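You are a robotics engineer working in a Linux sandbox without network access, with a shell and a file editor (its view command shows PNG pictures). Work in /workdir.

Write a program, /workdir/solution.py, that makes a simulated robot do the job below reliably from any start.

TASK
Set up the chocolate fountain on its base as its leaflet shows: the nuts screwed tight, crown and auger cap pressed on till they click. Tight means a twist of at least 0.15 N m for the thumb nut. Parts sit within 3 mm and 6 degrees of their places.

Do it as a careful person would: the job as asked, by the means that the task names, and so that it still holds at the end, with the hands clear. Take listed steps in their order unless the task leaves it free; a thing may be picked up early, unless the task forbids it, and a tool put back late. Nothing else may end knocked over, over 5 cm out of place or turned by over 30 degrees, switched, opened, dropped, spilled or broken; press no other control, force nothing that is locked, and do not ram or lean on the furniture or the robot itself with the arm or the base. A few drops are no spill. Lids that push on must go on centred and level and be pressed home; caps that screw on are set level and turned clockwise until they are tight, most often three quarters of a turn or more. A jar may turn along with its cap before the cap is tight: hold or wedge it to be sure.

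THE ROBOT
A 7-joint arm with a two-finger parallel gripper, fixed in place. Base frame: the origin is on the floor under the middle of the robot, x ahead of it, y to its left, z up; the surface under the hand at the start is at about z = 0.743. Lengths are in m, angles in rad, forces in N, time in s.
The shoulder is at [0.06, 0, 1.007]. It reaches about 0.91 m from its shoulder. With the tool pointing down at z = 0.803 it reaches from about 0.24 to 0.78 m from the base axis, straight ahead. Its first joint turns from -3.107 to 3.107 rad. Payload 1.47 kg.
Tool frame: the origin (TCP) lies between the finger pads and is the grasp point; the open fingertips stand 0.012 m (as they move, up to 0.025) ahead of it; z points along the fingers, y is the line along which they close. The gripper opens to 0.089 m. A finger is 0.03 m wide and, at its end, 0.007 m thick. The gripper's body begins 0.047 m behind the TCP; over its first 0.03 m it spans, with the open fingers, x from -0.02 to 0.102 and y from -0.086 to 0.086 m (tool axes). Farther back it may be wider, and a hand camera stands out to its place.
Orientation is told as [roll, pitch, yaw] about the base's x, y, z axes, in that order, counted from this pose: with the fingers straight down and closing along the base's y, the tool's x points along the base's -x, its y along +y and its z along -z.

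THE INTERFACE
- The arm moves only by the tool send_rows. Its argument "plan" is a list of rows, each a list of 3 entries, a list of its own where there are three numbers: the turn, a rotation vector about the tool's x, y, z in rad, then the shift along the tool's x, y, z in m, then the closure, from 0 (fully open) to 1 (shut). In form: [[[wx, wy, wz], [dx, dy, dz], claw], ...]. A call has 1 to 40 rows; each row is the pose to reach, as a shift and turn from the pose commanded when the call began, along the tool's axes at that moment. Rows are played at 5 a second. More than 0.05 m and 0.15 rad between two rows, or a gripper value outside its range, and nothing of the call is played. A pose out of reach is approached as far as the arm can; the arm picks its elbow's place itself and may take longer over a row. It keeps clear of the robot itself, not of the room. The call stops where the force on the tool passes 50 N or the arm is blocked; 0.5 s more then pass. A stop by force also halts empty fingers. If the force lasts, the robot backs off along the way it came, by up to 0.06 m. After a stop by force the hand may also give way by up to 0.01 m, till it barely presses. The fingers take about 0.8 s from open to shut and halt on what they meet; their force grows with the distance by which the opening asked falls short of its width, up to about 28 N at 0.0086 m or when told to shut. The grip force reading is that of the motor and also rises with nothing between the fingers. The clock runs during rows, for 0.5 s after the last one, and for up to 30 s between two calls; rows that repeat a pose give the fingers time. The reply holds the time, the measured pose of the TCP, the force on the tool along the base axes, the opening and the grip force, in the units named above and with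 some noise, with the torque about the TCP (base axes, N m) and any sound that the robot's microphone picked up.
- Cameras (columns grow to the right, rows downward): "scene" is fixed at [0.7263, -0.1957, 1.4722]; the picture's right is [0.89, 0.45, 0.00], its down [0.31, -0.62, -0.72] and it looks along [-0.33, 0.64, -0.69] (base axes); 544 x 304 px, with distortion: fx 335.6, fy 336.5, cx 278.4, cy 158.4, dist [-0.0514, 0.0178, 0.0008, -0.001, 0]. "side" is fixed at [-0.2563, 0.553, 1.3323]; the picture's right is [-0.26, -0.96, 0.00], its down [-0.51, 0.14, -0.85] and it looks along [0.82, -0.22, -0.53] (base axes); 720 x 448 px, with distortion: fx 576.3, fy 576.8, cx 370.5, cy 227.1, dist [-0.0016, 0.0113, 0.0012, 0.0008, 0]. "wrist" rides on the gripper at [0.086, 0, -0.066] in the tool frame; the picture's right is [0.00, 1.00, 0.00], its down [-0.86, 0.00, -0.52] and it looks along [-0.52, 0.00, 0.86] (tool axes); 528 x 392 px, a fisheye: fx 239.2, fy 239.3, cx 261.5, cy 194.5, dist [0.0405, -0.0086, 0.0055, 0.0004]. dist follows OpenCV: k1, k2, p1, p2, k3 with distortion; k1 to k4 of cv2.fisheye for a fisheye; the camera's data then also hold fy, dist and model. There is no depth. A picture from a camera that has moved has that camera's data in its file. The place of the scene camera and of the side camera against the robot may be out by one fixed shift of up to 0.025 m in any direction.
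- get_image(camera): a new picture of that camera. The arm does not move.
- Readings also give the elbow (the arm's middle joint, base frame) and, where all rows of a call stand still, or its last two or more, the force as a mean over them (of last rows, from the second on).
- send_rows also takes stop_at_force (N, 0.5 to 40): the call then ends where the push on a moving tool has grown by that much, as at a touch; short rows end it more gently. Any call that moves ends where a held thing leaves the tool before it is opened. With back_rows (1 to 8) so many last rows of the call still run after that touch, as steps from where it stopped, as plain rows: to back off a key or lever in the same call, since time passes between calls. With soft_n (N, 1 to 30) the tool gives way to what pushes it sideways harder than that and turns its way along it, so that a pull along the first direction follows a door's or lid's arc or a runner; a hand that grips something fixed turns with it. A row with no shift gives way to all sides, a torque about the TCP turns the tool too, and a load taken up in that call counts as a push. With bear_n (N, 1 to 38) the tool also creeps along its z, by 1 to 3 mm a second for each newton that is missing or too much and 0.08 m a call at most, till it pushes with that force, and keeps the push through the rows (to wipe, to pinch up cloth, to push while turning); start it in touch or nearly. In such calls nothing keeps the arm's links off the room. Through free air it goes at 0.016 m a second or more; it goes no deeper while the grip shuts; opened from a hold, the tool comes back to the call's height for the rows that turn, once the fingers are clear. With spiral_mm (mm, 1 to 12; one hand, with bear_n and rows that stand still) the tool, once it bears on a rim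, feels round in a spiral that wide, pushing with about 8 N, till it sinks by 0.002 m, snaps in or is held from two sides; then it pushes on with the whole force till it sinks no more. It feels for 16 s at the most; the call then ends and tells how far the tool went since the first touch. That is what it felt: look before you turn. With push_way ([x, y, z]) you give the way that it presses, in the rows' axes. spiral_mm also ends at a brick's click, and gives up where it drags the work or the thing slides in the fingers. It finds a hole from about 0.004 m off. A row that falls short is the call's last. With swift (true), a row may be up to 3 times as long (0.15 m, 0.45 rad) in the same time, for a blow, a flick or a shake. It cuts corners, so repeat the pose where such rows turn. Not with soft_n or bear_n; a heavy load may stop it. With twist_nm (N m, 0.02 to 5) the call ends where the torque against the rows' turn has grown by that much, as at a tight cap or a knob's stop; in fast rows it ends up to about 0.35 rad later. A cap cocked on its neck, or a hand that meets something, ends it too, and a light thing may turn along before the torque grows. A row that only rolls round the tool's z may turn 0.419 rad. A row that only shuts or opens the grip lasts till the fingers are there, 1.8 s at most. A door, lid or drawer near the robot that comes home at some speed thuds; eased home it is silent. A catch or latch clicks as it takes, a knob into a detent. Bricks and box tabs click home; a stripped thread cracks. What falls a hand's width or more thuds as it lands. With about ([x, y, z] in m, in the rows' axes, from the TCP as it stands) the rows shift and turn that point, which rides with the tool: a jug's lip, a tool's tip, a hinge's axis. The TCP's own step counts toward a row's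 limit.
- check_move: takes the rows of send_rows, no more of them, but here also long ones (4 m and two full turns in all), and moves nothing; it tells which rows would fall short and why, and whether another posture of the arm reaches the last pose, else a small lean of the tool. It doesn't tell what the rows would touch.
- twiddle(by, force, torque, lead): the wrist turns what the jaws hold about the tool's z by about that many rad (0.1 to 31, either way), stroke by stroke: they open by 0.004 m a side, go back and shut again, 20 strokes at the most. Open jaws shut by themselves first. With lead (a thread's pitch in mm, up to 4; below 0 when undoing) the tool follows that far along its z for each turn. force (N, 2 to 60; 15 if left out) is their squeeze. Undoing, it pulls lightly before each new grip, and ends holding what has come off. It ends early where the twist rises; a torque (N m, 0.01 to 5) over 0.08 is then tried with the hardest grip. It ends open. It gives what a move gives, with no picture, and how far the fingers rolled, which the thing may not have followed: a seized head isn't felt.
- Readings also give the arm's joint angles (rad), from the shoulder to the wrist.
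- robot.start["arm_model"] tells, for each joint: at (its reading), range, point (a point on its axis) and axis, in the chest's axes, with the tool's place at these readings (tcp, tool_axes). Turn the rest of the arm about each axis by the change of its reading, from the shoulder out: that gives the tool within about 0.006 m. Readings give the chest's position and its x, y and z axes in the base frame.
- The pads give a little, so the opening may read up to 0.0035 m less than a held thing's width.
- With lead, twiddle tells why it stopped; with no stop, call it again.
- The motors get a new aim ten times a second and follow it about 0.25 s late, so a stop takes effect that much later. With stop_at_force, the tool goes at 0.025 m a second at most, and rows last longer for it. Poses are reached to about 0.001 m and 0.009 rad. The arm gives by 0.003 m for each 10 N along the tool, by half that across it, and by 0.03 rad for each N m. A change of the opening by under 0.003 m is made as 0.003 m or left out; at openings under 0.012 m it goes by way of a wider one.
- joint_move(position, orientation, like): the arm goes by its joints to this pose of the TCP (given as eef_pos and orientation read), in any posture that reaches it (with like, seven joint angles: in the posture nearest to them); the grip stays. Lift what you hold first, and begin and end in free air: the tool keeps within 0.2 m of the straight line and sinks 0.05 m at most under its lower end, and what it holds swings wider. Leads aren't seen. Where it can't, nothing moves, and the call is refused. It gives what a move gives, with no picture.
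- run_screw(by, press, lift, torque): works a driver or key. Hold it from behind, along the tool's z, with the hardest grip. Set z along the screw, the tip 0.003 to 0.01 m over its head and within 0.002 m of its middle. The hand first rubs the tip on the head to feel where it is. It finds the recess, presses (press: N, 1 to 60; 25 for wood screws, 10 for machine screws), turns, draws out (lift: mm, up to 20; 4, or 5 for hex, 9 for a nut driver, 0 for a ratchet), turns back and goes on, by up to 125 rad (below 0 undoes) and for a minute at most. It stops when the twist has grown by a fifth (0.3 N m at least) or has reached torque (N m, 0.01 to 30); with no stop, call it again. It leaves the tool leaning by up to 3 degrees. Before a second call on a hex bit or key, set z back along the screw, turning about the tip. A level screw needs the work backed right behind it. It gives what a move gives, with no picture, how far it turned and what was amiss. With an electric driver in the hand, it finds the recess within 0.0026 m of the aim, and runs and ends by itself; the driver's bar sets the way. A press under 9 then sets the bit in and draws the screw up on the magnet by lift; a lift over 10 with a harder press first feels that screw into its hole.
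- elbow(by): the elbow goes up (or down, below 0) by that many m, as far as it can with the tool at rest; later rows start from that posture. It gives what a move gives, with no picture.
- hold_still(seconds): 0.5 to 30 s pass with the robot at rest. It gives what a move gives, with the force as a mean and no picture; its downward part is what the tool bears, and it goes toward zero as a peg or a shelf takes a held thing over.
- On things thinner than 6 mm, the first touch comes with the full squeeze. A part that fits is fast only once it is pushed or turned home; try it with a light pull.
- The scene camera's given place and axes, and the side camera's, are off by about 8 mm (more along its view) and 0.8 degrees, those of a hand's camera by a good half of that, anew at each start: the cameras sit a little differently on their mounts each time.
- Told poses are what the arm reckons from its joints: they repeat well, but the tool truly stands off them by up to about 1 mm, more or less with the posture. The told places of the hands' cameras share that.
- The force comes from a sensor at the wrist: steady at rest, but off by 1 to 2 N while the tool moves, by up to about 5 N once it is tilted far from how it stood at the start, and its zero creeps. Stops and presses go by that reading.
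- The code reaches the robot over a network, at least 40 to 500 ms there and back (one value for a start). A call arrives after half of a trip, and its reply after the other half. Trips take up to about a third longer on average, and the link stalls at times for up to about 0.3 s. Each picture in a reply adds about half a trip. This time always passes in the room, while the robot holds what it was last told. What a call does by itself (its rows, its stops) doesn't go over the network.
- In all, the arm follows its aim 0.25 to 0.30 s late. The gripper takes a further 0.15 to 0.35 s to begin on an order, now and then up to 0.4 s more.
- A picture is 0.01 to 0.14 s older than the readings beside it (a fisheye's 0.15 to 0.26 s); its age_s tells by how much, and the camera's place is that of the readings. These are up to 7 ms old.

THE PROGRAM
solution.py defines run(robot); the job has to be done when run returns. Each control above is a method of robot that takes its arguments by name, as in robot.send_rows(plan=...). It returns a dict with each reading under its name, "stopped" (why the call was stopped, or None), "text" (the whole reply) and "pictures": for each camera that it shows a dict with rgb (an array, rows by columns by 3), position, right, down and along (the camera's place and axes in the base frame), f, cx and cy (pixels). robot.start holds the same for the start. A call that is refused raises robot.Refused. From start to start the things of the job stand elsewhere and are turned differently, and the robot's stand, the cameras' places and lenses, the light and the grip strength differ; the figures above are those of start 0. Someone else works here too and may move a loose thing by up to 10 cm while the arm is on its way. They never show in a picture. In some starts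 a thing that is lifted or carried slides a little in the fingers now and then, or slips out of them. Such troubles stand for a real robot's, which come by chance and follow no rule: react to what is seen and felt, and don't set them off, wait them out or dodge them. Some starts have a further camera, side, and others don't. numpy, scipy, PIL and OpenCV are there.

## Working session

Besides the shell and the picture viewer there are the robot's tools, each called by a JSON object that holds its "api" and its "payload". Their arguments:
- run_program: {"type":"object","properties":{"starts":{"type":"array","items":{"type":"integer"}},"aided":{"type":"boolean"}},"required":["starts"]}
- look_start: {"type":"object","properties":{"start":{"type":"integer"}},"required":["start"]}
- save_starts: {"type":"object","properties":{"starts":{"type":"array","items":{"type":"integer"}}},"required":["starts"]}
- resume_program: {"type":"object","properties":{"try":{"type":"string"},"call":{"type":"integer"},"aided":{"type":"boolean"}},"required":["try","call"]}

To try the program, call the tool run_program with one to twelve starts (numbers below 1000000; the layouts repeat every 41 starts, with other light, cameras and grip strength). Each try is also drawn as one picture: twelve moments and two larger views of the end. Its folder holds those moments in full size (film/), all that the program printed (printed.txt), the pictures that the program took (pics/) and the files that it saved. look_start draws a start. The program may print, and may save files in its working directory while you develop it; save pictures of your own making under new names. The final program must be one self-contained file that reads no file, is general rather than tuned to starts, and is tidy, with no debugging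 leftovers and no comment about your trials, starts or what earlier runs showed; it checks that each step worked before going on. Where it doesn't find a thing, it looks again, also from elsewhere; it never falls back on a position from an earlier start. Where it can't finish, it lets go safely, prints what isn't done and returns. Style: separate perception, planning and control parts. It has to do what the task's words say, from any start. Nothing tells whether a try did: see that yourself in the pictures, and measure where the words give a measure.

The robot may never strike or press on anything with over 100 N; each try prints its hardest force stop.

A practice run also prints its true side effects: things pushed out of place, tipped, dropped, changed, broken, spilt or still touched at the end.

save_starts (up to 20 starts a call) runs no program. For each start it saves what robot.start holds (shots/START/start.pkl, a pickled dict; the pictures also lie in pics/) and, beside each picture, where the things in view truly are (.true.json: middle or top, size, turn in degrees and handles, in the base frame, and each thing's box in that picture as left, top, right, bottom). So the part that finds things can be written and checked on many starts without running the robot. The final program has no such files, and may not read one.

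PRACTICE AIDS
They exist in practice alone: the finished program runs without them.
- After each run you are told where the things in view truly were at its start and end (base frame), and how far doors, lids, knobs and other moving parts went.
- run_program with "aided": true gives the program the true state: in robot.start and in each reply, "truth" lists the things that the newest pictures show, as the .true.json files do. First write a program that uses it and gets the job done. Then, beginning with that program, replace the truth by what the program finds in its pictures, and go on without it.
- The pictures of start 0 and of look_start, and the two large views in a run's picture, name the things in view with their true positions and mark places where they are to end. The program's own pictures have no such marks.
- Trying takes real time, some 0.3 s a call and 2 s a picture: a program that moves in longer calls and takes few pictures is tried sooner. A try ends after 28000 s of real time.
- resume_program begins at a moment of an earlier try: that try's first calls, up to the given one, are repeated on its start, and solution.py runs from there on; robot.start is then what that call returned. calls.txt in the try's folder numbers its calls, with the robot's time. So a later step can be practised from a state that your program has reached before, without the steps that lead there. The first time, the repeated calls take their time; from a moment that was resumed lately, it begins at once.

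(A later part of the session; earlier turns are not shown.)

```bash
cd /workdir && cat dev/src/33_scene.py dev/src/34_tracking.py dev/src/41_kinematics.py dev/src/42_planner.py
```

```text
class Scene:
    """What is known of the table: the mat, the loose parts, and the fountain as far as it is built."""

    def __init__(self, mat):
        self.mat = mat  # its y axis points away from the robot
        self.mat_colour = None
        self.loose = []
        self.built = []
        self.unknown = AUGER.top  # how tall things may be that have not been found

    @property
    def things(self):
        return self.built + self.loose

    @property
    def base(self):
        return self.built[0]

    def find(self, shape):
        return [thing for thing in self.loose if thing.shape is shape]

    def top_view(self, views):
        return TopView(views, self.mat, MAT_SIZE + 0.24, self.mat_colour)

    def others(self, *things):
        return [thing for thing in self.things if thing not in things]

    def distance(self, points, ignore=()):
        """How far points are from the table and the parts, up to about 6 cm."""
        local = self.mat.inverse() @ points
        on_mat = (np.abs(local[..., :2]) < MAT_SIZE / 2 - 0.03).all(-1)
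        distance = np.minimum(local[..., 2] - self.unknown + np.where(on_mat, 3 * MM, MAT_THICKNESS + 3 * MM), 0.06)
        for thing in self.others(*ignore):
            offsets = points - thing.pose.p
            reach = thing.shape.radius + 0.05 + thing.shape.top * np.sin(thing.pose.tilt)
            near = (np.abs(offsets[..., 0]) < reach) & (np.abs(offsets[..., 1]) < reach)
            distance[near] = np.minimum(distance[near], thing.shape.distance(offsets[near] @ thing.pose.R))
        return distance

    def surroundings(self, points):
        """How far points are from where other things may stand: beside the mat and behind it."""
        x, y, z = np.moveaxis(self.mat.inverse() @ points, -1, 0)
        beside = np.clip(1.5 * (np.abs(x) - MAT_SIZE[0] / 2 - 0.03), 0, 0.11)
        behind = np.clip(1.8 * (y - MAT_SIZE[1] / 2 - 0.04), 0, 0.28)
        height = np.maximum(beside, behind)
        return np.where(height > 0, 0.55 * (z - height), 0.06)


def refit(thing, views, others, mat_colour):
    """Fits a loose part to close views; tells whether the last of them still shows it there."""
    shape, before = thing.shape, thing.pose
    lean = 4 * DEG if shape in (SEAL, NUT) else 0.3 * DEG if shape is AUGER else 1.5 * DEG
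    spread = [1.5 * MM, 1.5 * MM, 0.7 * MM, lean, lean, 0]
    fit_among(thing, [before], views, others, spread)
    if shape.period:
        fit_turn([thing], views, others, handicap=0.02)
        fit_among(thing, [thing.pose], views, others, spread[:5] + [1 * MM / shape.radius])
    share = fit([Thing(shape, thing.pose)], views[-1:], others, [0.3 * MM] * 3 + [0] * 3, rounds=1, tries=30)
    if shape.colour:
        share *= min(1, colour_share(thing, views[-1:], others, mat_colour) / 0.5)
    there = share >= max(0.22, 0.5 * thing.share)
    thing.pose, thing.share = (thing.pose, share) if there else (before, 0.0)
    return there


def fit_held(thing, view):
    """Fits a part between the pads, where it may have slid, swung or spun; gives the share that fits."""
    closing = view.tool.R[:, 1]

    def fit_from(pose, slide, swing, spin=0.0):
        thing.pose = pose
        sideways = unit(np.cross(closing, pose.axis))
        frame = Pose(view.tool @ [0, 0, tip_reach(view.width) - 6 * MM],
                     np.c_[sideways, np.cross(pose.axis, sideways), pose.axis])
        return fit([thing], [view], [], [slide, 0.2 * MM, slide, 0.3 * DEG, swing, spin], frame), thing.pose

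    start = thing.pose
    kept, slid = fit_from(start, 0.5 * MM, 0.8 * DEG), fit_from(start, 4 * MM, 7 * DEG)
    thing.share, thing.pose = slid if slid[0] > kept[0] + 0.06 else kept
    if thing.shape.period:
        fit_turn([thing], [view], [], 40 * DEG, handicap=0.05)
        thing.share = fit_from(thing.pose, 0.5 * MM, 0.5 * DEG, 1 * DEG)[0]
    return thing.share


def fit_fountain(built, views, others, shift=1 * MM, turn=0.0):
    """Fits the base with all that is on it; with `turn`, it is looked for that far either way."""
    if shift > 1 * MM:
        base = Thing(BASE, built[0].pose)
        fit([base], views, others + built[1:], [shift, shift, 0.3 * MM, 0, 0, 0])
        carry(built, base.pose)
    if turn:
        fit_turn(built, views, others, turn)
    return fit(built, views, others, [1 * MM, 1 * MM, 0.3 * MM, 0, 0, 0.4 * DEG])


def fit_seated(thing, seat, views, others, height):
    """Fits a part that was put on its seat, where it may have stayed up to `height` too high."""
    guesses = [seat.shifted(rise * UP) for rise in np.arange(0, height + MM, 3 * MM)]
    lean = min(6 * DEG, 1.5 * MM / thing.shape.radius, 3 * MM / thing.shape.top)
    thing.share = fit_among(thing, guesses, views, others, [0.5 * MM, 0.5 * MM, 1.2 * MM, lean, lean, 0])
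    return thing.share


# ======================================================================================
# Planning
# ======================================================================================


class Kinematics:
    """The arm's joints, for many poses at once."""

    FREE = [0, 1, 3, 4, 5, 6]  # the third joint stays at zero, which keeps the elbow up

    def __init__(self, start):
        model = start["arm_model"]
        chest = Pose(start["chest position"], np.transpose(start["chest axes"]))
        self.at = np.array(model["at"])
        self.limits = np.array(model["range"])
        self.points = chest @ model["point"]
        self.axes = unit(np.array(model["axis"]) @ chest.R.T)
        self.tool = chest @ Pose(model["tcp"], np.transpose(model["tool_axes"]))
        self.shoulder = self.points[0]

    def outward(self, point):
        """The heading from the shoulder to a point."""
        return heading_of(point - self.shoulder)

    def forward(self, joints):
        """Tool places, tool axes, joint axes and joint points for rows of joint angles."""
        R = np.tile(np.eye(3), (len(joints), 1, 1))
        shift = np.zeros((len(joints), 3))
        axes, points = [], []
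        for i in range(7):
            axes.append(R @ self.axes[i])
            points.append(R @ self.points[i] + shift)
            turn = rotation(axes[i] * (joints[:, i:i + 1] - self.at[i]))
            R = turn @ R
            shift = np.einsum("nij,nj->ni", turn, shift - points[i]) + points[i]
        return R @ self.tool.p + shift, R @ self.tool.R, np.stack(axes, 1), np.stack(points, 1)

    def inverse(self, poses, near=None):
        """Joint angles for each pose, and how awkward they are (infinite if out of reach)."""
        places = np.array([pose.p for pose in poses])
        axes = np.array([pose.R for pose in poses])
        joints = self._seed(places, axes) if near is None else np.array(near, float)
        joints = np.broadcast_to(joints, (len(poses), 7)).copy()
        for _ in range(30):
            p, R, joint_axes, joint_points = self.forward(joints)
            error = np.c_[places - p, 0.3 * rotation_vector(axes @ R.transpose(0, 2, 1))]
            if norm(error).max() < 1e-4:
                break
            jacobian = np.concatenate(
                [np.cross(joint_axes, p[:, None] - joint_points), 0.3 * joint_axes], 2)[:, self.FREE]
            step = np.linalg.solve(jacobian @ jacobian.transpose(0, 2, 1) + 1e-4 * np.eye(6),
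                                   jacobian @ error[..., None])[..., 0]
            joints[:, self.FREE] += step / np.maximum(norm(step) / 0.5, 1)[:, None]
        if near is None:
            joints = wrap(joints)
        return joints, np.where(norm(error) < 5e-4, self._awkwardness(joints), np.inf)

    def _seed(self, places, axes):
        joints = np.tile([0.0, 0.1, 0.0, 1.5, 0.0, 1.2, 0.0], (len(places), 1))
        joints[:, 0] = self.outward(places - 0.2 * axes[:, :, 2])
        heading = heading_of(axes[:, :, 1]) + np.pi / 2
        joints[:, 6] = wrap(joints[:, 0] - heading)
        return joints

    def _awkwardness(self, joints):
        """Grows near a straight elbow, a straight wrist and the ends of the joints' ranges."""
        room = np.minimum(joints - self.limits[:, 0], self.limits[:, 1] - joints).min(1)
        elbow, wrist = joints[:, 3], joints[:, 5]
        cost = (np.clip((1.0 - elbow) / 0.3, 0, None) ** 2 + np.clip((0.6 - wrist) / 0.3, 0, None) ** 2
                + np.clip((0.4 - room) / 0.3, 0, None) ** 2 + 0.1 * joints[:, 4] ** 2)
        return np.where((room > 0.06) & (elbow > 0.68) & (wrist > 0.25), cost, np.inf)


def hand_points(width, spacing):
    """Points on the edges of the hand's boxes and on their forward faces."""
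    points = []
    for low, high in hand_boxes(width):
        gap = spacing if high[2] > -0.05 else 1.6 * spacing
        ticks = [np.linspace(a, b, int((b - a) / gap) + 2) for a, b in zip(low, high)]
        grid = np.stack(np.meshgrid(*ticks), -1).reshape(-1, 3)
        points.append(grid[(np.isclose(grid, low) | np.isclose(grid, high)).any(1)])
    return np.concatenate(points)


def part_points(shape):
    """Points round a part's outline."""
    heights = np.linspace(shape.bottom, shape.top, int((shape.top - shape.bottom) / 0.02) + 2)
    radii = np.arange(0, shape.radius + MM, MM)
    points = []
    for height in heights:
        inside = radii[shape.distance(np.outer(radii, [1, 0, 0]) + height * UP) <= 1.5 * MM]
        points.append(circle(inside.max(initial=0), height)[0][::4])
    return np.concatenate(points)


class Grip:
    """How a part is held between the pads, which lie along its axis. Lengths are in mm.

    `foot` is the height on the part at which the fingertips end, `wall` the radius of a wall
    that is pinched instead of the whole part, and `leans` the tool's angles to the part's axis.
    """

    def __init__(self, width, foot, leans, squeeze=0.0, wall=0.0, across=None, lift=40, release=9):
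        self.width, self.foot, self.squeeze, self.wall, self.lift = MM * np.array([width, foot, squeeze, wall, lift])
        self.leans, self.across = DEG * np.array(leans), across
        self.opening, self.release = self.width + 13 * MM, self.width + release * MM

    def variants(self):
        """Tool poses in the part's frame, the preferred first."""
        for lean in self.leans:
            across = MM * (self.across or -13 * np.clip(lean / (40 * DEG), -1, 1))
            dip = (16 * MM + across * np.sign(lean)) * np.sin(abs(lean))
            axes = attitude(0, lean)
            for side in sorted({-self.wall, self.wall}):
                yield Pose([0, side, self.foot + dip] - axes @ [across, 0, tip_reach(self.width)], axes)

    def holds(self, width):
        return max(self.width - 5 * MM, 1.5 * MM) < width < self.width + 2.5 * MM

    def centred(self, in_hand):
        """A part's pose in the tool frame, after the pads have squared and centred it."""
        axis = in_hand.axis
        squared = in_hand.turned(np.cross(axis, unit(axis * [1, 0, 1])), in_hand @ (self.foot * UP))
        return squared.shifted([0, self.wall * np.sign(squared.p[1]) - squared.p[1], 0])


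GRIPS = {
    SEAL: Grip(22, 1.8, [0, 12, -12, -24, 24], squeeze=18.5),
    AUGER: Grip(26, 104, [15, 31, 0, 45, -15], lift=60),
    TOWER: Grip(34, 137, [31, 15, 45, 0, 55]),
    NUT: Grip(21.5, 2.2, [-20], across=-5, release=6.5),
    SCREEN: Grip(3, 12.5, [45, 53], wall=68, release=7),
    TIERS[0]: Grip(55.5, 18.5, [55, 62]),
    TIERS[1]: Grip(51, 18.5, [55, 45, 62]),
    TIERS[2]: Grip(46.5, 18.5, [45, 55, 35]),
    TIERS[3]: Grip(42, 18.5, [35, 45, 25, 55]),
    CROWN: Grip(56, 8, [25, 10, 40, 0, -15]),
    CAP: Grip(25.5, 15.5, [25, 10, 40, 0, -15]),
}
HEADINGS = np.arange(0, 360, 10) * DEG
RIM_OPENING = 19 * MM
PIN_TOP = 172  # mm over the bowl's floor: the top of the seated auger


class Seat:
    """Where a part belongs on the base. Lengths are in mm over the bowl's floor.

    `stops` are the heights at which the part halts on its way down, to be aimed. It fits
    again after a turn by `period`, and the arm needs `leeway` to turn it either way.
    """

    def __init__(self, base, shape, height, stops, stud=None, period=0.0, leeway=0.0):
        self.base, self.shape, self.period, self.leeway = base, shape, period, leeway
        self.heights = MM * (np.array(stops) - height)
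        self.place = Pose(height * MM * UP)
        if stud is not None:
            self.place = upright([0, 0, 0], stud) @ self.place.shifted([STUD_CIRCLE * MM, 0, 0])

    @property
    def pose(self):
        return self.base.pose @ self.place

    def turn(self, angle):
        self.place = self.place @ upright([0, 0, 0], angle)

    def holds(self, thing, tolerance):
        offset = thing.pose.p - self.pose.p
        return norm(level(offset)) < 2.5 * MM and abs(offset[2]) < tolerance and thing.pose.tilt < 5 * DEG


class Planner:
    """Chooses poses and ways that the arm can take and that touch nothing."""

    def __init__(self, kinematics, scene):
        self.kinematics, self.scene = kinematics, scene

    def room(self, joints, points, ignore=()):
        """For each posture: the room that points on the tool, and the arm's links, have to the
        parts and the table, and to the surroundings."""
        p, R, axes, hinges = self.kinematics.forward(joints)
        links = np.stack([p - back * R[:, :, 2] for back in (0.2, 0.25)]
                         + [hinges[:, 4] - back * axes[:, 4] for back in (0, 0.07, 0.14, 0.21)]
                         + [hinges[:, 5] + side * axes[:, 5] for side in (-0.03, 0.03)], 1)
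        cloud = np.concatenate([p[:, None] + points @ R.transpose(0, 2, 1), links], 1)
        radii = np.r_[np.zeros(len(points)), np.full(links.shape[1], 0.045)]
        to_parts = self.scene.distance(cloud, ignore)
        to_parts[:, len(points):] += np.where(to_parts[:, len(points):] > 0.055, 1, 0)
        return (to_parts - radii).min(1), (self.scene.surroundings(cloud) - radii + (radii > 0) * 0.02).min(1)

    def costs(self, tools, width, rises=(), ignore=(), margin=1.5 * MM):
        """How bad each tool pose is, with the poses straight above it; and its joint angles."""
        joints, cost = self.kinematics.inverse(tools)
        above = joints
        for rise in rises:
            below = above
            above, more = self.kinematics.inverse([tool.shifted(rise * UP) for tool in tools], below)
            cost += np.where(np.abs(above - below).max(1) < 1.0, more / len(rises), np.inf)
        able = np.flatnonzero(np.isfinite(cost))
        if len(able):
            to_parts, to_surroundings = self.room(joints[able], hand_points(width, 7 * MM), ignore)
            cost[able] += np.where(to_parts > margin, np.clip(1 - (to_parts - margin) / 0.012, 0, None) ** 2 * 2, np.inf)
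            cost[able] += np.clip(1 - to_surroundings / 0.015, 0, None) ** 2
        return cost, joints

    def best(self, tools, width, rises=(), ignore=(), extra=0.0, margin=1.5 * MM):
        """The index of the best tool pose."""
        cost = self.costs(tools, width, rises, ignore, margin)[0] + extra
        if not np.isfinite(cost.min()):
            raise Trouble("the hand cannot get there")
        return cost.argmin()

    def viewpoint(self, target, distance, slant, heading=None, thing=None):
        """A tool pose from which the camera sees a point, looking `slant` off the vertical."""
        outward = self.kinematics.outward(target)
        tools, extra = [], []
        for turn, change, back in itertools.product(np.arange(-165, 180, 15) * DEG, np.arange(-2, 3) * 9 * DEG, (1, 1.3)):
            sight = np.sin(slant + change) * direction(outward + turn) - np.cos(slant + change) * UP
            eye = target - back * distance * sight
            if any(other.hides(eye, target[None])[0] for other in self.scene.others(thing)
                   if norm(np.cross(sight, other.pose.p - eye)) < 0.2):
                continue
            axes = attitude(outward + turn, slant + change + CAMERA_PITCH - 12 * DEG)
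            tools.append(Pose(eye - axes @ CAMERA_MOUNT.p, axes))
            wanted = 0.3 * turn ** 2 if heading is None else 2 * wrap(outward + turn - heading) ** 2
            extra.append(wanted + (change / (15 * DEG)) ** 2 + 5 * (back - 1))
        if not tools:
            raise Trouble("the place is hidden")
        return tools[self.best(tools, FULL_OPENING, extra=np.array(extra), margin=15 * MM)]

    def _placing_costs(self, seat, tool_on_part, turns, thing):
        """How bad it is to put a part down turned by each angle."""
        if seat is None:
            return np.zeros(len(turns))
        width = GRIPS[seat.shape].release
        rises = np.linspace(0, seat.heights[0], 3)[1:]
        return np.mean([self.costs([pose @ tool_on_part for pose in spun(seat.pose, turns + leeway)],
                                   width, rises, [thing], -0.5 * MM)[0]
                        for leeway in sorted({-seat.leeway, 0.0, seat.leeway})], 0)

    def grasp(self, thing, seat, near=None):
        """The tool's pose on a loose part, such that the part can also be put on its seat.

        A grasp that is like the pose `near` is preferred.
        """
        grip = GRIPS[thing.shape]
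        period = seat.period if seat and seat.period else HEADINGS[1]
        matching = np.where(np.abs(wrap(HEADINGS[:, None] - HEADINGS, period)) < DEG, 0, np.inf)
        options = []
        for rank, variant in enumerate(grip.variants()):
            picks = [pose @ variant for pose in spun(thing.pose, HEADINGS)]
            cost = self.costs(picks, grip.opening, [grip.lift, grip.lift + 0.03], [thing])[0] + 0.15 * rank
            if near:
                cost += [3 * near.gap(pick)[1] + 20 * near.gap(pick)[0] for pick in picks]
            if cost.min() < min((option[0] for option in options), default=np.inf):
                cost += (matching + self._placing_costs(seat, variant, HEADINGS, thing)).min(1)
                options.append((cost.min(), picks[cost.argmin()]))
        cost, tool = min(options, key=lambda option: option[0], default=(np.inf, None))
        if not np.isfinite(cost):
            raise Trouble(f"no grasp of the {thing.shape.name} leads to its seat")
        return tool

    def turn_for(self, seat, in_hand, thing):
        """By how much to turn a seat, so that the arm can put the held part on it."""
        turns = np.arange(0, 2 * np.pi - DEG, seat.period or HEADINGS[1])
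        cost = self._placing_costs(seat, in_hand.inverse(), turns, thing)
        if not np.isfinite(cost.min()):
            raise Trouble(f"the {seat.shape.name} is held so that it cannot be put on")
        return turns[cost.argmin()]

    def parking(self, thing, in_hand):
        """A tool pose that stands the held part on a roomy spot of the mat."""
        x, y = np.meshgrid(np.arange(-0.24, 0.25, 0.015), np.arange(-0.14, 0.15, 0.015))
        spots = self.scene.mat @ np.c_[x.ravel(), y.ravel(), 0 * x.ravel()]
        room = np.min([norm(level(spots - other.pose.p)) - other.shape.radius for other in self.scene.things], 0)
        room = np.minimum(room - thing.shape.radius, 0.04) - 0.01 * np.abs(norm(level(spots - self.kinematics.shoulder)) - 0.5)
        order = [k for k in np.argsort(-room)[:12] if room[k] > 0]
        if not order:
            raise Trouble(f"there is no room for the {thing.shape.name}")
        tools = [upright(spots[k], heading) @ in_hand.inverse() for k in order for heading in HEADINGS[::3]]
        extra = np.repeat(-100 * room[order], len(HEADINGS[::3]))
        return tools[self.best(tools, GRIPS[thing.shape].release, [0.04], extra=extra)]

    def fingertips_over(self, point, width):
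        """A tool pose, as upright as may be, with the fingertips a little over a point."""
        leans, headings = np.meshgrid(DEG * np.array([0, 5, 10, 15]), HEADINGS)
        axes = [attitude(heading, lean) for heading, lean in zip(headings.flat, leans.flat)]
        tools = [Pose(point + 0.01 * UP - R @ [0, 0, tip_reach(width)], R) for R in axes]
        return tools[self.best(tools, width, [0.015], extra=leans.ravel() / (5 * DEG), margin=-5 * MM)]

    def stroke(self, stud):
        """The first and last heading between which the hand can turn a nut on a stud."""
        grip, headings = GRIPS[NUT], np.arange(52, -53, -4) * DEG
        tools = [pose @ next(grip.variants()) for pose in spun(stud, headings)]
        cost, joints = self.costs(tools, grip.release, [0.025], self.scene.built)
        first, best = 0, (0.0, 0.0)
        for last in range(len(headings)):
            if not np.isfinite(cost[last]):
                first = last + 1
            elif np.abs(joints[last] - joints[max(last - 1, first)]).max() > 0.4:
                first = last
            elif headings[first] - headings[last] > best[0] - best[1]:
                best = (headings[first], headings[last])
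        return best

    def rim_arc(self, angle, place):
        """Tool poses that pinch the bowl's rim and turn the base, leaving it near a place.

        Drawn round by its rim, the base turns about a point on its other side. The turn is
        cut short if need be. Also gives the pose in which the base will end.
        """
        base, slope = self.scene.base.pose, 47.5 * DEG
        options = []
        for heading, side in itertools.product(HEADINGS, (-1, 1)):
            out = direction(heading)
            along, across = -np.cos(slope) * out - np.sin(slope) * UP, side * np.cross(UP, out)
            pinch = base @ Pose(92 * MM * out + 20.5 * MM * UP - 5 * MM * along,
                                np.c_[across, np.cross(along, across), along])
            pivot = base @ (-35 * MM * out)
            end = base.turned(angle * UP, pivot)
            crowded = any(norm(level(thing.pose.p - end.p)) < 0.07 + thing.shape.radius for thing in self.scene.loose)
            options.append((pinch, pivot, end, (norm(level(end.p - place)) / 0.025) ** 2 + 5 * crowded))
        tools = [pinch.turned(share * angle * UP, pivot) for pinch, pivot, _, _ in options for share in (0, 0.33, 0.67, 1)]
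        cost, joints = self.costs(tools, RIM_OPENING, [0.05], self.scene.built)
        smooth = np.abs(np.diff(joints.reshape(-1, 4, 7), axis=1)).max((1, 2)) < 1.0
        cost = np.where(smooth, cost.reshape(-1, 4).mean(1), np.inf) + [option[3] for option in options]
        if cost.min() > 8 and abs(angle) > 25 * DEG:
            return self.rim_arc(0.6 * angle, place)
        if not np.isfinite(cost.min()):
            raise Trouble("the base cannot be turned")
        pinch, pivot, end, _ = options[cost.argmin()]
        shares = np.linspace(0, 1, int(abs(angle) / (2.5 * DEG)) + 2)
        return [pinch.turned(share * angle * UP, pivot) for share in shares], end

    def resting_pose(self, tool):
        """A high pose near the robot, on the tool's side."""
        joints = np.array([[self.kinematics.outward(tool.p), -0.2, 0, 1.6, 0, 1.35, 0]])
        p, R = self.kinematics.forward(joints)[:2]
        return Pose(p[0], R[0]), joints[0]

    def route(self, start, start_joints, goal, width, held=None):
        """Poses from start to goal: straight up, over by the joints, and straight down."""
        points = hand_points(width, 14 * MM)
        if held:
            points = np.r_[points, start.inverse() @ (held.pose @ part_points(held.shape))]
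        goal_joints, cost = self.kinematics.inverse([goal])
        if not np.isfinite(cost[0]):
            raise Trouble("the hand cannot get there")
        rises = [0, 0.02, 0.05, 0.09, 0.14, 0.19, 0.24, 0.30, 0.36]
        ups = self._column(start, self.kinematics.inverse([start], np.r_[start_joints[:2], 0, start_joints[3:]])[0], rises)
        downs = self._column(goal, goal_joints, rises)
        ends = np.minimum(*self.room(np.array([ups[0], downs[0]]), points))
        best = (-np.inf, None)
        for detour in (False, True):
            for a, b in sorted(itertools.product(range(len(ups)), range(len(downs))), key=sum):
                stations = [ups[a]] + ([self._retreat(ups[a], downs[b])] if detour else []) + [downs[b]]
                path = self._between(stations)
                places = self.kinematics.forward(path)[0]
                needed = np.minimum(0.022, np.minimum(
                    ends[0] - 2 * MM + 0.5 * norm(places - start.p), ends[1] - 2 * MM + 0.5 * norm(places - goal.p)))
                spare = (np.minimum(*self.room(path, points)) - needed).min()
                if spare > best[0]:
                    best = (spare, (a, b, path))
                if spare >= 0:
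                    break
            if best[0] >= 0:
                break
        if best[0] < -0.012:
            raise Trouble("there is no free way")
        a, b, path = best[1]
        over = [Pose(p, R) for p, R in zip(*self.kinematics.forward(path)[:2])]
        corners = [start, start.shifted(rises[a] * UP)] + over[1:-1] + [goal.shifted(rises[b] * UP), goal]
        return [pose for here, there in itertools.pairwise(corners) for pose in line(here, there, 0.045, 0.14)]

    def _column(self, tool, joints, rises):
        """Postures for a pose and those above it, as far up as the arm reaches."""
        column = [joints[0]]
        for rise in rises[1:]:
            joints, cost = self.kinematics.inverse([tool.shifted(rise * UP)], joints)
            if not np.isfinite(cost[0]):
                break
            column.append(joints[0])
        return column

    @staticmethod
    def _retreat(a, b):
        """A high posture near the robot, half way between two others."""
        middle = (a + b) / 2
        return np.array([middle[0], -0.3, 0, 1.65, 0, 1.3, middle[6]])

    def _between(self, stations):
        path = [stations[0]]
        for a, b in itertools.pairwise(stations):
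            p, R = self.kinematics.forward(np.linspace(a, b, 9))[:2]
            gaps = np.array([Pose(p[k], R[k]).gap(Pose(p[k + 1], R[k + 1])) for k in range(8)])
            path += list(np.linspace(a, b, int(8 * (gaps / [0.04, 0.125]).max()) + 2)[1:])
```

```bash
cd /workdir && cat dev/src/50_arm.py dev/src/60_worker.py
```

```text
# ======================================================================================
# Control
# ======================================================================================


class Arm:
    """Moves the arm. Its `aim` is where the tool would stand if nothing pushed against it."""

    GIVE = 0.3 * MM  # how far to give way for each newton of sideways push

    def __init__(self, robot):
        self.robot = robot
        self.kinematics = Kinematics(robot.start)
        self._read(robot.start)
        self.aim = self.pose
        self.claw = 0.0

    def _read(self, reply):
        axes = Rotation.from_euler("xyz", reply["orientation"]).as_matrix() @ np.diag([-1.0, 1.0, -1.0])
        self.pose = Pose(reply["eef_pos"], axes)
        self.force = np.array(reply["wrist_force"])
        self.torque = np.array(reply["torque"])
        self.width = reply["gripper_width"]
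        self.joints = np.array(reply["joint angles"])
        self.stopped = reply["stopped"]
        self.dropped = "held thing" in (self.stopped or "")
        self.clicked = any(sound in reply["text"] for sound in ("snap", "click"))

    @staticmethod
    def claw_for(width):
        return float(np.clip(1 - width / FULL_OPENING, 0, 1))

    def play(self, poses, claws=None, **options):
        """Goes through the poses; tells whether it got to their end."""
        claws = claws or [self.claw] * len(poses)
        for first in range(0, len(poses), 40):
            part = list(zip(poses, claws))[first:first + 40]
            steps = [(self.aim.inverse() @ pose, claw) for pose, claw in part]
            plan = [[rotation_vector(step.R).tolist(), step.p.tolist(), claw] for step, claw in steps]
            self._read(self.robot.send_rows(plan=plan, **options))
            self.aim, self.claw = part[-1]
            if self.stopped:
                self.aim = self.pose
                return False
        return True

    def move(self, goal, step=0.04, turn=0.12, rest=1, **options):
        return self.play(line(self.aim, goal, step, turn) + [goal] * rest, **options)

    def reach(self, goal, poses=None):
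        """Goes to a pose in free air, and makes up for what the tool then stands off it.

        The joints move in tiny steps, so a small miss is mostly chance and is only partly believed.
        """
        for _ in range(4):
            if not self.play((poses or line(self.aim, goal, 0.02, 0.08)) + [goal] * 2):
                return False
            distance, angle = self.pose.gap(goal)
            close = distance < 1 * MM and angle < 0.45 * DEG
            self.aim, poses = self.aim.toward(self.pose, 0.25 if close else 0.6 if distance < 2 * MM else 1), None
            if close or distance > 0.012:
                break
        return distance < 3 * MM

    def swing(self, goal, joints):
        """Goes by the joints, through free air; tells whether that could be done."""
        angles = Rotation.from_matrix(goal.R @ np.diag([-1.0, 1.0, -1.0])).as_euler("xyz")
        try:
            self._read(self.robot.joint_move(position=goal.p.tolist(), orientation=angles.tolist(),
                                             like=joints.tolist()))
        except self.robot.Refused:
            return False
        self.aim = self.pose
        return not self.stopped

    def advance(self, shift, force=4.0, step=3 * MM):
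        """Goes straight on, but stops at a touch; tells whether it touched."""
        start, way = self.aim, unit(shift)
        if self.move(start.shifted(shift), step, rest=2, stop_at_force=force):
            return False
        self.aim = start.shifted((self.pose.p - start.p) @ way * way)
        return True

    def press(self, limit, done):
        """Touches what is under the fingertips and pushes it down, ever harder, until done().

        Tells whether it got that far before the push reached its limit.
        """
        unloaded = self.force
        if not self.advance(-0.02 * UP, step=2 * MM):
            return False
        aims, finished = [self.aim], done()
        while not finished and self.force[2] - unloaded[2] < limit and len(aims) < 40:
            aims.append(self.aim.shifted(self.GIVE * level(self.force - unloaded) - 1.5 * MM * UP))
            stopped = not self.play([aims[-1]] * 2)
            finished = done()
            if stopped:
                aims = [self.aim]
                break
        self.play(aims[::-2] + line(aims[0], aims[0].shifted(8 * MM * UP), 4 * MM))
        return finished

    def twist_about(self, point):
        """The torque on the tool about the vertical through a point."""
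        return (self.torque + np.cross(self.pose.p - point, self.force))[2]

    def open(self, width):
        """Asks for an opening; 0 is the hardest grip."""
        self.play([self.aim], [self.claw_for(width)])

    def rest(self, seconds=0.5):
        self._read(self.robot.hold_still(seconds=seconds))

    def picture(self, camera="wrist"):
        return self.robot.get_image(camera=camera)["pictures"][camera]


SURVEY_ROUNDS = [
    ([(-0.2, -0.09), (0, -0.09), (0.2, -0.09), (0.2, 0.1), (0, 0.1), (-0.2, 0.1)], 8 * DEG),
    ([(-0.3, 0), (-0.1, -0.15), (-0.1, 0.12), (0.1, 0.12), (0.1, -0.15), (0.3, 0)], 22 * DEG),
]
SEARCH = MM * np.array([(0, 0, 0), (1, 0, 0), (-1, 0, 0), (0, 1, 0), (0, -1, 0)])


class Worker:
    """The robot's skills: to travel, look, pick up, put down and press, always checking by eye."""

    def __init__(self, robot):
        self.arm = Arm(robot)
        mat = find_mat([Picture(data) for data in robot.start["pictures"].values()])
        if mat.R[:, 1] @ (mat.p - self.arm.kinematics.shoulder) < 0:
            mat = mat @ upright([0, 0, 0], np.pi)
        self.scene = Scene(mat)
        self.planner = Planner(self.arm.kinematics, self.scene)
        self.mount = CAMERA_MOUNT
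        self.calibrated = False
        self.held = None
        self.in_hand = None  # the held part's pose in the tool frame

    # -- moving

    def held_pose(self):
        return self.arm.pose @ self.in_hand

    def travel(self, goal, width=None):
        """Goes to a pose by a free way. Empty fingers take the given opening on the way."""
        arm = self.arm
        if width is not None:
            arm.claw = arm.claw_for(width)
        for _ in range(3):
            if self.held:
                self.held.pose = self.held_pose()
            poses = self.planner.route(arm.aim, arm.joints, goal, max(arm.width, width or 0), self.held)
            if arm.reach(goal, poses):
                return
            self.check_load()
            self.untangle()
        raise Trouble(f"the arm does not get there: {arm.stopped}")

    def check_load(self):
        if self.held and (self.arm.dropped or not GRIPS[self.held.shape].holds(self.arm.width)):
            raise Trouble(f"the {self.held.shape.name} left the fingers")

    def untangle(self):
        """Rises into free air and takes a plain posture there."""
        arm = self.arm
        self.rise(max(0.02, TABLE_Z + 0.38 - arm.pose.p[2]))
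        goal, joints = self.planner.resting_pose(arm.pose)
        for elbow in (0, 0.7, -0.7):
            if arm.swing(goal, joints + [0, 0, elbow, 0, 0, 0, 0]):
                return

    def rise(self, height):
        self.arm.move(self.arm.aim.shifted(height * UP), 0.015)

    # -- looking

    def look(self):
        self.arm.rest()
        if self.held:
            self.held.pose = self.held_pose()
        return View(self.arm.picture(), self.arm.pose, self.arm.width, self.mount)

    def look_at(self, point, distance, slant, heading=None, thing=None):
        self.travel(self.planner.viewpoint(point, distance, slant, heading, thing), FULL_OPENING)
        return self.look()

    def in_the_way(self, *things):
        """All that may hide the given things."""
        return self.scene.others(*things) + ([self.held] if self.held and self.held not in things else [])

    def survey(self, wanted):
        """Finds the base and the wanted loose parts anew, with further views while some are missing."""
        scene, views = self.scene, []
        scene.loose, scene.unknown = [], max((shape.top for shape in wanted), default=0)
        for spots, slant in SURVEY_ROUNDS:
            for spot in spots:
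                try:
                    views.append(self.look_at(scene.mat @ [*spot, 0], 0.32, slant))
                except Trouble:
                    continue
            if len(views) < 2:
                continue
            if not self.calibrated:
                self.mount = calibrate(views, CAMERA_MOUNT, [4 * MM, 4 * MM, 10 * MM] + [0.012] * 3)[0]
                scene.mat_colour = colour_of_mat(scene.mat, views)
            if not self.find_fountain(views):
                continue
            if not self.calibrated:
                self.mount = calibrate(views, self.mount, [1 * MM] * 3 + [0.007] * 3, [scene.base])[0]
                self.calibrated = True
            scene.loose = detect(wanted, views, scene.top_view(views), scene.built)
            if len(scene.loose) == len(wanted):
                break
        if not scene.built:
            raise Trouble("the base is not to be found")
        scene.unknown = max((shape.top for shape in wanted if not scene.find(shape)), default=0)

    def find_fountain(self, views):
        scene = self.scene
        if scene.built and fit_fountain(scene.built, nearest_views(views, scene.base.pose.p), []) > 0.3:
            return True
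        for base in detect([BASE], views, scene.top_view(views), []):
            if scene.built:
                carry(scene.built, upright(base.pose.p, scene.base.pose.yaw))
                fit_fountain(scene.built, nearest_views(views, base.pose.p), [], turn=np.pi)
            else:
                scene.built = [base]
            return True
        return False

    def check_fountain(self, views, ignore=()):
        """Fits the fountain to fresh views, so that it is known as the hand now stands."""
        scene = self.scene
        before = scene.base.pose
        others = [thing for thing in self.in_the_way(*scene.built) if thing not in ignore]
        scene.base.share = fit_fountain(scene.built, views, others)
        if scene.base.share < 0.2:
            carry(scene.built, before)
        return scene.base.share >= 0.2

    def check_held(self):
        """Takes a picture and fits the held part in it."""
        view = self.look()
        if fit_held(self.held, view) < 0.2:
            raise Trouble(f"the {self.held.shape.name} is not seen between the fingers")
        self.in_hand = view.tool.inverse() @ self.held.pose
        return view

    # -- handling

    def pick(self, thing, seat):
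        """Looks twice on the way down to a loose part, grips it and lifts it a little."""
        arm, scene, grip = self.arm, self.scene, GRIPS[thing.shape]
        tool, views = self.planner.grasp(thing, seat), []
        for height in (grip.lift + 0.03, 0.025):
            self.travel(tool.shifted(height * UP), grip.opening)
            views.append(self.look())
            if not refit(thing, views, scene.others(thing), scene.mat_colour):
                raise Trouble(f"the {thing.shape.name} is no longer where it was")
            tool = self.planner.grasp(thing, seat, near=tool)
        self.travel(tool.shifted(0.025 * UP))
        if arm.advance(tool.p - arm.pose.p, step=5 * MM) and arm.pose.p[2] > tool.p[2] + 2 * MM:
            raise Trouble(f"the fingers met something on their way to the {thing.shape.name}")
        arm.open(grip.squeeze)
        if not grip.holds(arm.width):
            arm.open(grip.opening)
            raise Trouble(f"the fingers did not close on the {thing.shape.name}")
        scene.loose.remove(thing)
        self.held, self.in_hand = thing, grip.centred(arm.pose.inverse() @ thing.pose)
        if not arm.move(arm.aim.shifted(grip.lift * UP), 0.008):
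            raise Trouble(f"the {thing.shape.name} did not come up: {arm.stopped}")
        self.check_held()

    def hover(self, pose):
        """Brings the held part to a pose close by."""
        if not self.arm.reach(pose @ self.in_hand.inverse()):
            raise Trouble(f"the {self.held.shape.name} cannot be held over its place")

    def aim_at(self, seat, height):
        """Sets the held part that high over its seat, as both are seen in one picture."""
        for _ in range(3):
            self.hover(seat.pose.shifted(height * UP))
            view = self.check_held()
            self.check_fountain([view])
            distance, angle = self.held.pose.gap(seat.pose.shifted(height * UP))
            if distance < 1.5 * MM and angle < 2 * DEG:
                break
        self.hover(seat.pose.shifted(height * UP))

    def bring(self, seat):
        """Carries the held part over its seat and aims it at each stop on the way down."""
        self.travel(seat.pose.shifted(seat.heights[0] * UP) @ self.in_hand.inverse())
        for height in seat.heights:
            self.lower_to(seat, height)
            self.aim_at(seat, height)

    def height_over(self, seat):
        return self.held_pose().p[2] - seat.pose.p[2]

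    def lower_to(self, seat, height, slack=2 * MM, turns=(0.0,)):
        """Lowers the held part. Where it catches too high, it tries other turns and places."""
        if self.height_over(seat) < height + 1 * MM:
            return
        for offset, turn in itertools.product(SEARCH, turns):
            if offset.any() or turn:
                self.rise(3 * MM)
                self.hover((seat.pose @ upright(offset, turn)).shifted(self.height_over(seat) * UP))
            self.arm.advance((height - self.height_over(seat)) * UP)
            self.check_load()
            if self.height_over(seat) < height + slack:
                return seat.turn(turn)
        raise Trouble(f"the {self.held.shape.name} does not go down")

    def release(self, rise=0.03):
        """Lets go of the held part and draws the hand up."""
        thing = self.held
        thing.pose, self.held = self.held_pose(), None
        self.scene.loose.append(thing)
        self.arm.open(GRIPS[thing.shape].release)
        self.rise(rise)
        return thing

    def put_down(self):
        """Stands the held part on a free spot of the mat."""
        thing = self.held
        if norm(level(self.held_pose().p - self.scene.base.pose.p)) < 0.02:
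            self.rise(self.scene.base.pose.p[2] + (PIN_TOP + 8) * MM - self.held_pose().p[2])
        tool = self.planner.parking(thing, self.in_hand)
        self.travel(tool.shifted(0.02 * UP))
        self.arm.advance(-0.024 * UP, step=2 * MM)
        self.release(GRIPS[thing.shape].lift)

    def press(self, point, width, limit, done):
        """Presses on a point from above with the fingertips."""
        self.travel(self.planner.fingertips_over(point, width), width)
        return self.arm.press(limit, done)

    def fingertip_height(self):
        tool = self.arm.pose
        return (tool @ [0, 0, tip_reach(self.arm.width)])[2] - 14 * MM * abs(tool.R[2, 0])

    def sits(self, thing, seat, tolerance=2 * MM, height=0.012):
        """Looks whether a part sits on its seat, from where the hand is and then from elsewhere."""
        views = [self.look()]
        for turn in (None, -50 * DEG, 50 * DEG):
            if turn is not None:
                top = seat.pose @ (thing.shape.top * UP)
                views.append(self.look_at(top, 0.2, 35 * DEG, self.arm.kinematics.outward(top) + turn, thing))
            self.check_fountain(views[-1:], [thing])
            share = fit_seated(thing, seat.pose, views, self.in_the_way(thing), height)
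            if share > 0.25 and seat.holds(thing, tolerance):
                return True
        return False
```

```bash
cd /workdir && cat dev/src/70_job.py
```

```text
# ======================================================================================
# The job
# ======================================================================================

THREAD_PITCH = 1 * MM
TIGHT = 0.17  # N m, a little over what the task asks for
LEAST_STROKE = 38 * DEG


class Job(Worker):
    """The leaflet's steps."""

    def __init__(self, robot):
        super().__init__(robot)
        self.left = [SEAL, AUGER, TOWER, NUT, NUT, NUT, SCREEN, *TIERS, CROWN, CAP]
        self.open_studs = list(STUD_HEADINGS)
        self.home = None

    def run(self):
        steps = {SEAL: self.fit_seal, AUGER: self.fit_auger, TOWER: self.fit_tower, NUT: self.fit_nut,
                 SCREEN: self.fit_screen, CROWN: self.fit_crown, CAP: self.fit_cap}
        setbacks = 0
        while self.left:
            shape = self.left[0]
            try:
                if not self.scene.find(shape):
                    self.survey(self.left)
                    self.home = self.home or self.scene.base.pose
                thing = steps.get(shape, self.fit_tier)(shape)
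            except Trouble as trouble:
                setbacks += 1
                if setbacks > 4:
                    raise
                print(f"Once more: {trouble}.")
                self.recover()
                continue
            self.scene.loose.remove(thing)
            self.scene.built.append(thing)
            self.left.pop(0)
            setbacks = 0
        self.rise(0.08)

    def recover(self):
        if self.held:
            try:
                self.check_load()
                self.check_held()
                self.put_down()
            except Trouble:
                self.held = None
        self.arm.open(self.arm.width + 0.012)
        self.rise(0.06)
        self.scene.loose = []

    def fetch(self, shape, seat):
        if not self.scene.find(shape):
            raise Trouble(f"the {shape.name} is not to be found")
        self.pick(self.scene.find(shape)[0], seat)

    def put_on(self, seat, slack=2 * MM, turns=(0.0,)):
        """Fetches a part, lowers it onto its seat and lets go."""
        self.fetch(seat.shape, seat)
        seat.turn(self.planner.turn_for(seat, self.in_hand, self.held))
        self.bring(seat)
        self.lower_to(seat, -2 * MM, slack + 2 * MM, turns)
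        return self.release()

    def confirm(self, thing, seat, tolerance=2 * MM):
        if not self.sits(thing, seat, tolerance):
            raise Trouble(f"the {thing.shape.name} does not sit right")
        thing.pose = seat.pose
        return thing

    def fit_seal(self, shape):
        seat = Seat(self.scene.base, shape, 0, [30])
        seal = self.put_on(seat, 13 * MM)
        for _ in range(2):
            top = seat.pose @ (shape.top * UP)
            self.press(top + 11 * MM * UP, 12.5 * MM, 38, lambda: self.fingertip_height() < top[2] + 0.2 * MM)
            self.rise(0.03)
            self.arm.open(0.04)
            if self.sits(seal, seat):
                break
        return self.confirm(seal, seat)

    def fit_auger(self, shape):
        """The shaft's square is set to one of the three studs: that leaves three ways to try."""
        seat = Seat(self.scene.base, shape, 10, [30], period=90 * DEG, leeway=30 * DEG)
        for auger in self.scene.find(shape):
            seat.turn(30 * DEG * round(wrap(auger.pose.yaw - seat.pose.yaw) / (30 * DEG)))
        return self.confirm(self.put_on(seat, 3 * MM, DEG * np.array([0, 30, -30, -15, 15])), seat)

    def fit_tower(self, shape):
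        seat = Seat(self.scene.base, shape, 0, [PIN_TOP + 8, 25], period=shape.period)
        return self.confirm(self.put_on(seat, turns=DEG * np.array([0, 2, -2])), seat)

    def fit_screen(self, shape):
        seat = Seat(self.scene.base, shape, 0, [PIN_TOP + 14, 30])
        self.turn_base_back()
        return self.confirm(self.put_on(seat), seat)

    def fit_tier(self, shape):
        seat = Seat(self.scene.base, shape, 37.5 + 28 * TIERS.index(shape), [PIN_TOP + 8])
        return self.confirm(self.put_on(seat), seat)

    def fit_crown(self, shape):
        seat = Seat(self.scene.base, shape, 149, [PIN_TOP + 6])
        return self.click_on(self.put_on(seat, 4 * MM), seat, 16 * MM, 10 * MM)

    def fit_cap(self, shape):
        seat = Seat(self.scene.base, shape, 157, [PIN_TOP + 6])
        return self.click_on(self.put_on(seat, 4 * MM), seat, shape.top + 2 * MM, 3 * MM)

    def click_on(self, thing, seat, height, width):
        self.check_fountain([self.look()], [thing])
        thing.pose = seat.pose
        if not self.press(seat.pose @ (height * UP), width, 42, lambda: self.arm.clicked):
            raise Trouble(f"the {thing.shape.name} did not click")
        self.rise(0.025)
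        self.arm.open(0.07)
        return self.confirm(thing, seat)

    # -- the nuts

    def nut_seat(self, stud):
        return Seat(self.scene.base, NUT, 4, [23], stud)

    def stroke_at(self, pose):
        first, last = self.planner.stroke(pose)
        return first - last

    def fit_nut(self, shape):
        stud = self.reachable_stud()
        seat = self.nut_seat(stud)
        first, last = self.planner.stroke(seat.pose)
        self.fetch(shape, None)
        seat.turn((first + last) / 2 - heading_of(self.in_hand.inverse().R[:, 1]) - np.pi / 2)
        self.bring(seat)
        self.lower_to(seat, 4 * MM, 4.5 * MM)
        nut, seat = self.held, self.nut_seat(stud)
        self.screw_down(seat, first, last)
        self.release(0.025)
        self.confirm(nut, seat)
        self.open_studs.remove(stud)
        return nut

    def reachable_stud(self):
        """A stud without a nut at which the hand has room to turn. The base is turned if need be."""
        for _ in range(3):
            stud = max(self.open_studs, key=lambda stud: self.stroke_at(self.nut_seat(stud).pose))
            pose, base = self.nut_seat(stud).pose, self.scene.base.pose
            if self.stroke_at(pose) >= LEAST_STROKE:
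                return stud
            for angle in sorted(np.arange(-100, 101, 10) * DEG, key=abs):
                if self.stroke_at(pose.turned(angle * UP, base.p)) > LEAST_STROKE:
                    self.turn_base(angle, self.home.p - 0.02 * direction(self.arm.kinematics.outward(base.p)))
                    break
        raise Trouble("a stud is out of reach")

    def screw_down(self, seat, first, last):
        """Turns the held nut clockwise, stroke by stroke, till it is tight."""
        arm, grip = self.arm, GRIPS[NUT]
        tool_on_nut, stud = next(grip.variants()), seat.pose

        def arc(start, end, height, step):
            headings = np.linspace(start, end, int(abs(end - start) / step) + 2)
            drops = np.minimum(headings - start, 0) / (2 * np.pi) * THREAD_PITCH
            return [stud @ upright(max(height + drop, 0) * UP, heading) @ tool_on_nut
                    for heading, drop in zip(headings, drops)]

        def take_anew(height, shut=True):
            now = heading_of(stud.R.T @ arm.aim.R[:, 1]) + np.pi / 2
            back = arc(wrap(now), first, height, 20 * DEG)
            poses = [arm.aim] + back + [back[-1]] * 3
            if not arm.play(poses, [arm.claw_for(grip.release)] * (len(poses) - 1) + [1.0 if shut else arm.claw_for(grip.release)], swift=True):
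                raise Trouble(f"the hand was stopped at the nut: {arm.stopped}")

        height = min(self.height_over(seat), 6.5 * MM)
        held_turn = [arm.aim.turned(-angle * UP, stud.p) for angle in np.linspace(0, (first - last) / 2, 9)[1:]]
        arm.play(held_turn + held_turn[-1:], twist_nm=0.2)
        for _ in range(int(10 * 2 * np.pi / (first - last))):
            take_anew(height)
            poses = arc(first, last, height, 8 * DEG)
            if arm.play(poses[1:] + poses[-1:], twist_nm=0.2):
                height = max(height - (first - last) / (2 * np.pi) * THREAD_PITCH, 0)
                continue
            take_anew(height, shut=False)
            if self.tighten(arc(first, max(last, first - 36 * DEG), height, 3 * DEG)[1:], stud.p):
                arm.open(grip.release)
                arm.play(arc(max(last, first - 36 * DEG), (first + last) / 2, height + 1 * MM, 7 * DEG))
                return
        raise Trouble("a thumb nut does not get tight")

    def tighten(self, poses, axis):
        """Turns a nut in small steps till the pads slip on it; tells whether it held the twist."""
        arm = self.arm
        arm.rest(1.0)
        unloaded, twists = arm.twist_about(axis), []
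        arm.open(0)
        for pose in poses:
            arm.play([pose] * 3)
            twists.append(arm.twist_about(axis) - unloaded)
            if twists[-1] > 0.3 or arm.stopped:
                break
        self.twists = twists
        return np.mean(sorted(twists)[-3:]) >= TIGHT

    def turn_base(self, angle, place):
        """Pinches the bowl's rim and draws the base round."""
        arm, scene = self.arm, self.scene
        poses, end = self.planner.rim_arc(angle, place)
        away = -0.04 * poses[0].axis
        self.travel(poses[0].shifted(away), RIM_OPENING)
        if arm.advance(-away, 5, 5 * MM):
            arm.move(poses[0].shifted(away))
            raise Trouble("the fingers met something at the bowl's rim")
        arm.open(0)
        if arm.width > 1.5 * MM:
            arm.play(poses[1:] + poses[-1:])
            carry(scene.built, end)
        arm.open(RIM_OPENING)
        arm.move(arm.aim.shifted(-0.04 * arm.aim.axis), 0.01)
        middle = scene.base.pose.p + 0.02 * UP
        views = [self.look_at(middle, 0.3, 25 * DEG, arm.kinematics.outward(middle) + turn, scene.built[2])
                 for turn in (-45 * DEG, 45 * DEG)]
        fit_fountain(scene.built, views, scene.loose, 8 * MM, 36 * DEG)

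    def turn_base_back(self):
        for _ in range(2):
            angle = wrap(self.home.yaw - self.scene.base.pose.yaw)
            if abs(angle) > 20 * DEG or norm(self.home.p - self.scene.base.pose.p) > 0.035:
                self.turn_base(angle, self.home.p)


def run(robot):
    job = Job(robot)
    try:
        job.run()
    except Trouble as trouble:
        print(f"Stopped: {trouble}. Not done: {', '.join(shape.name for shape in job.left)}.")
```

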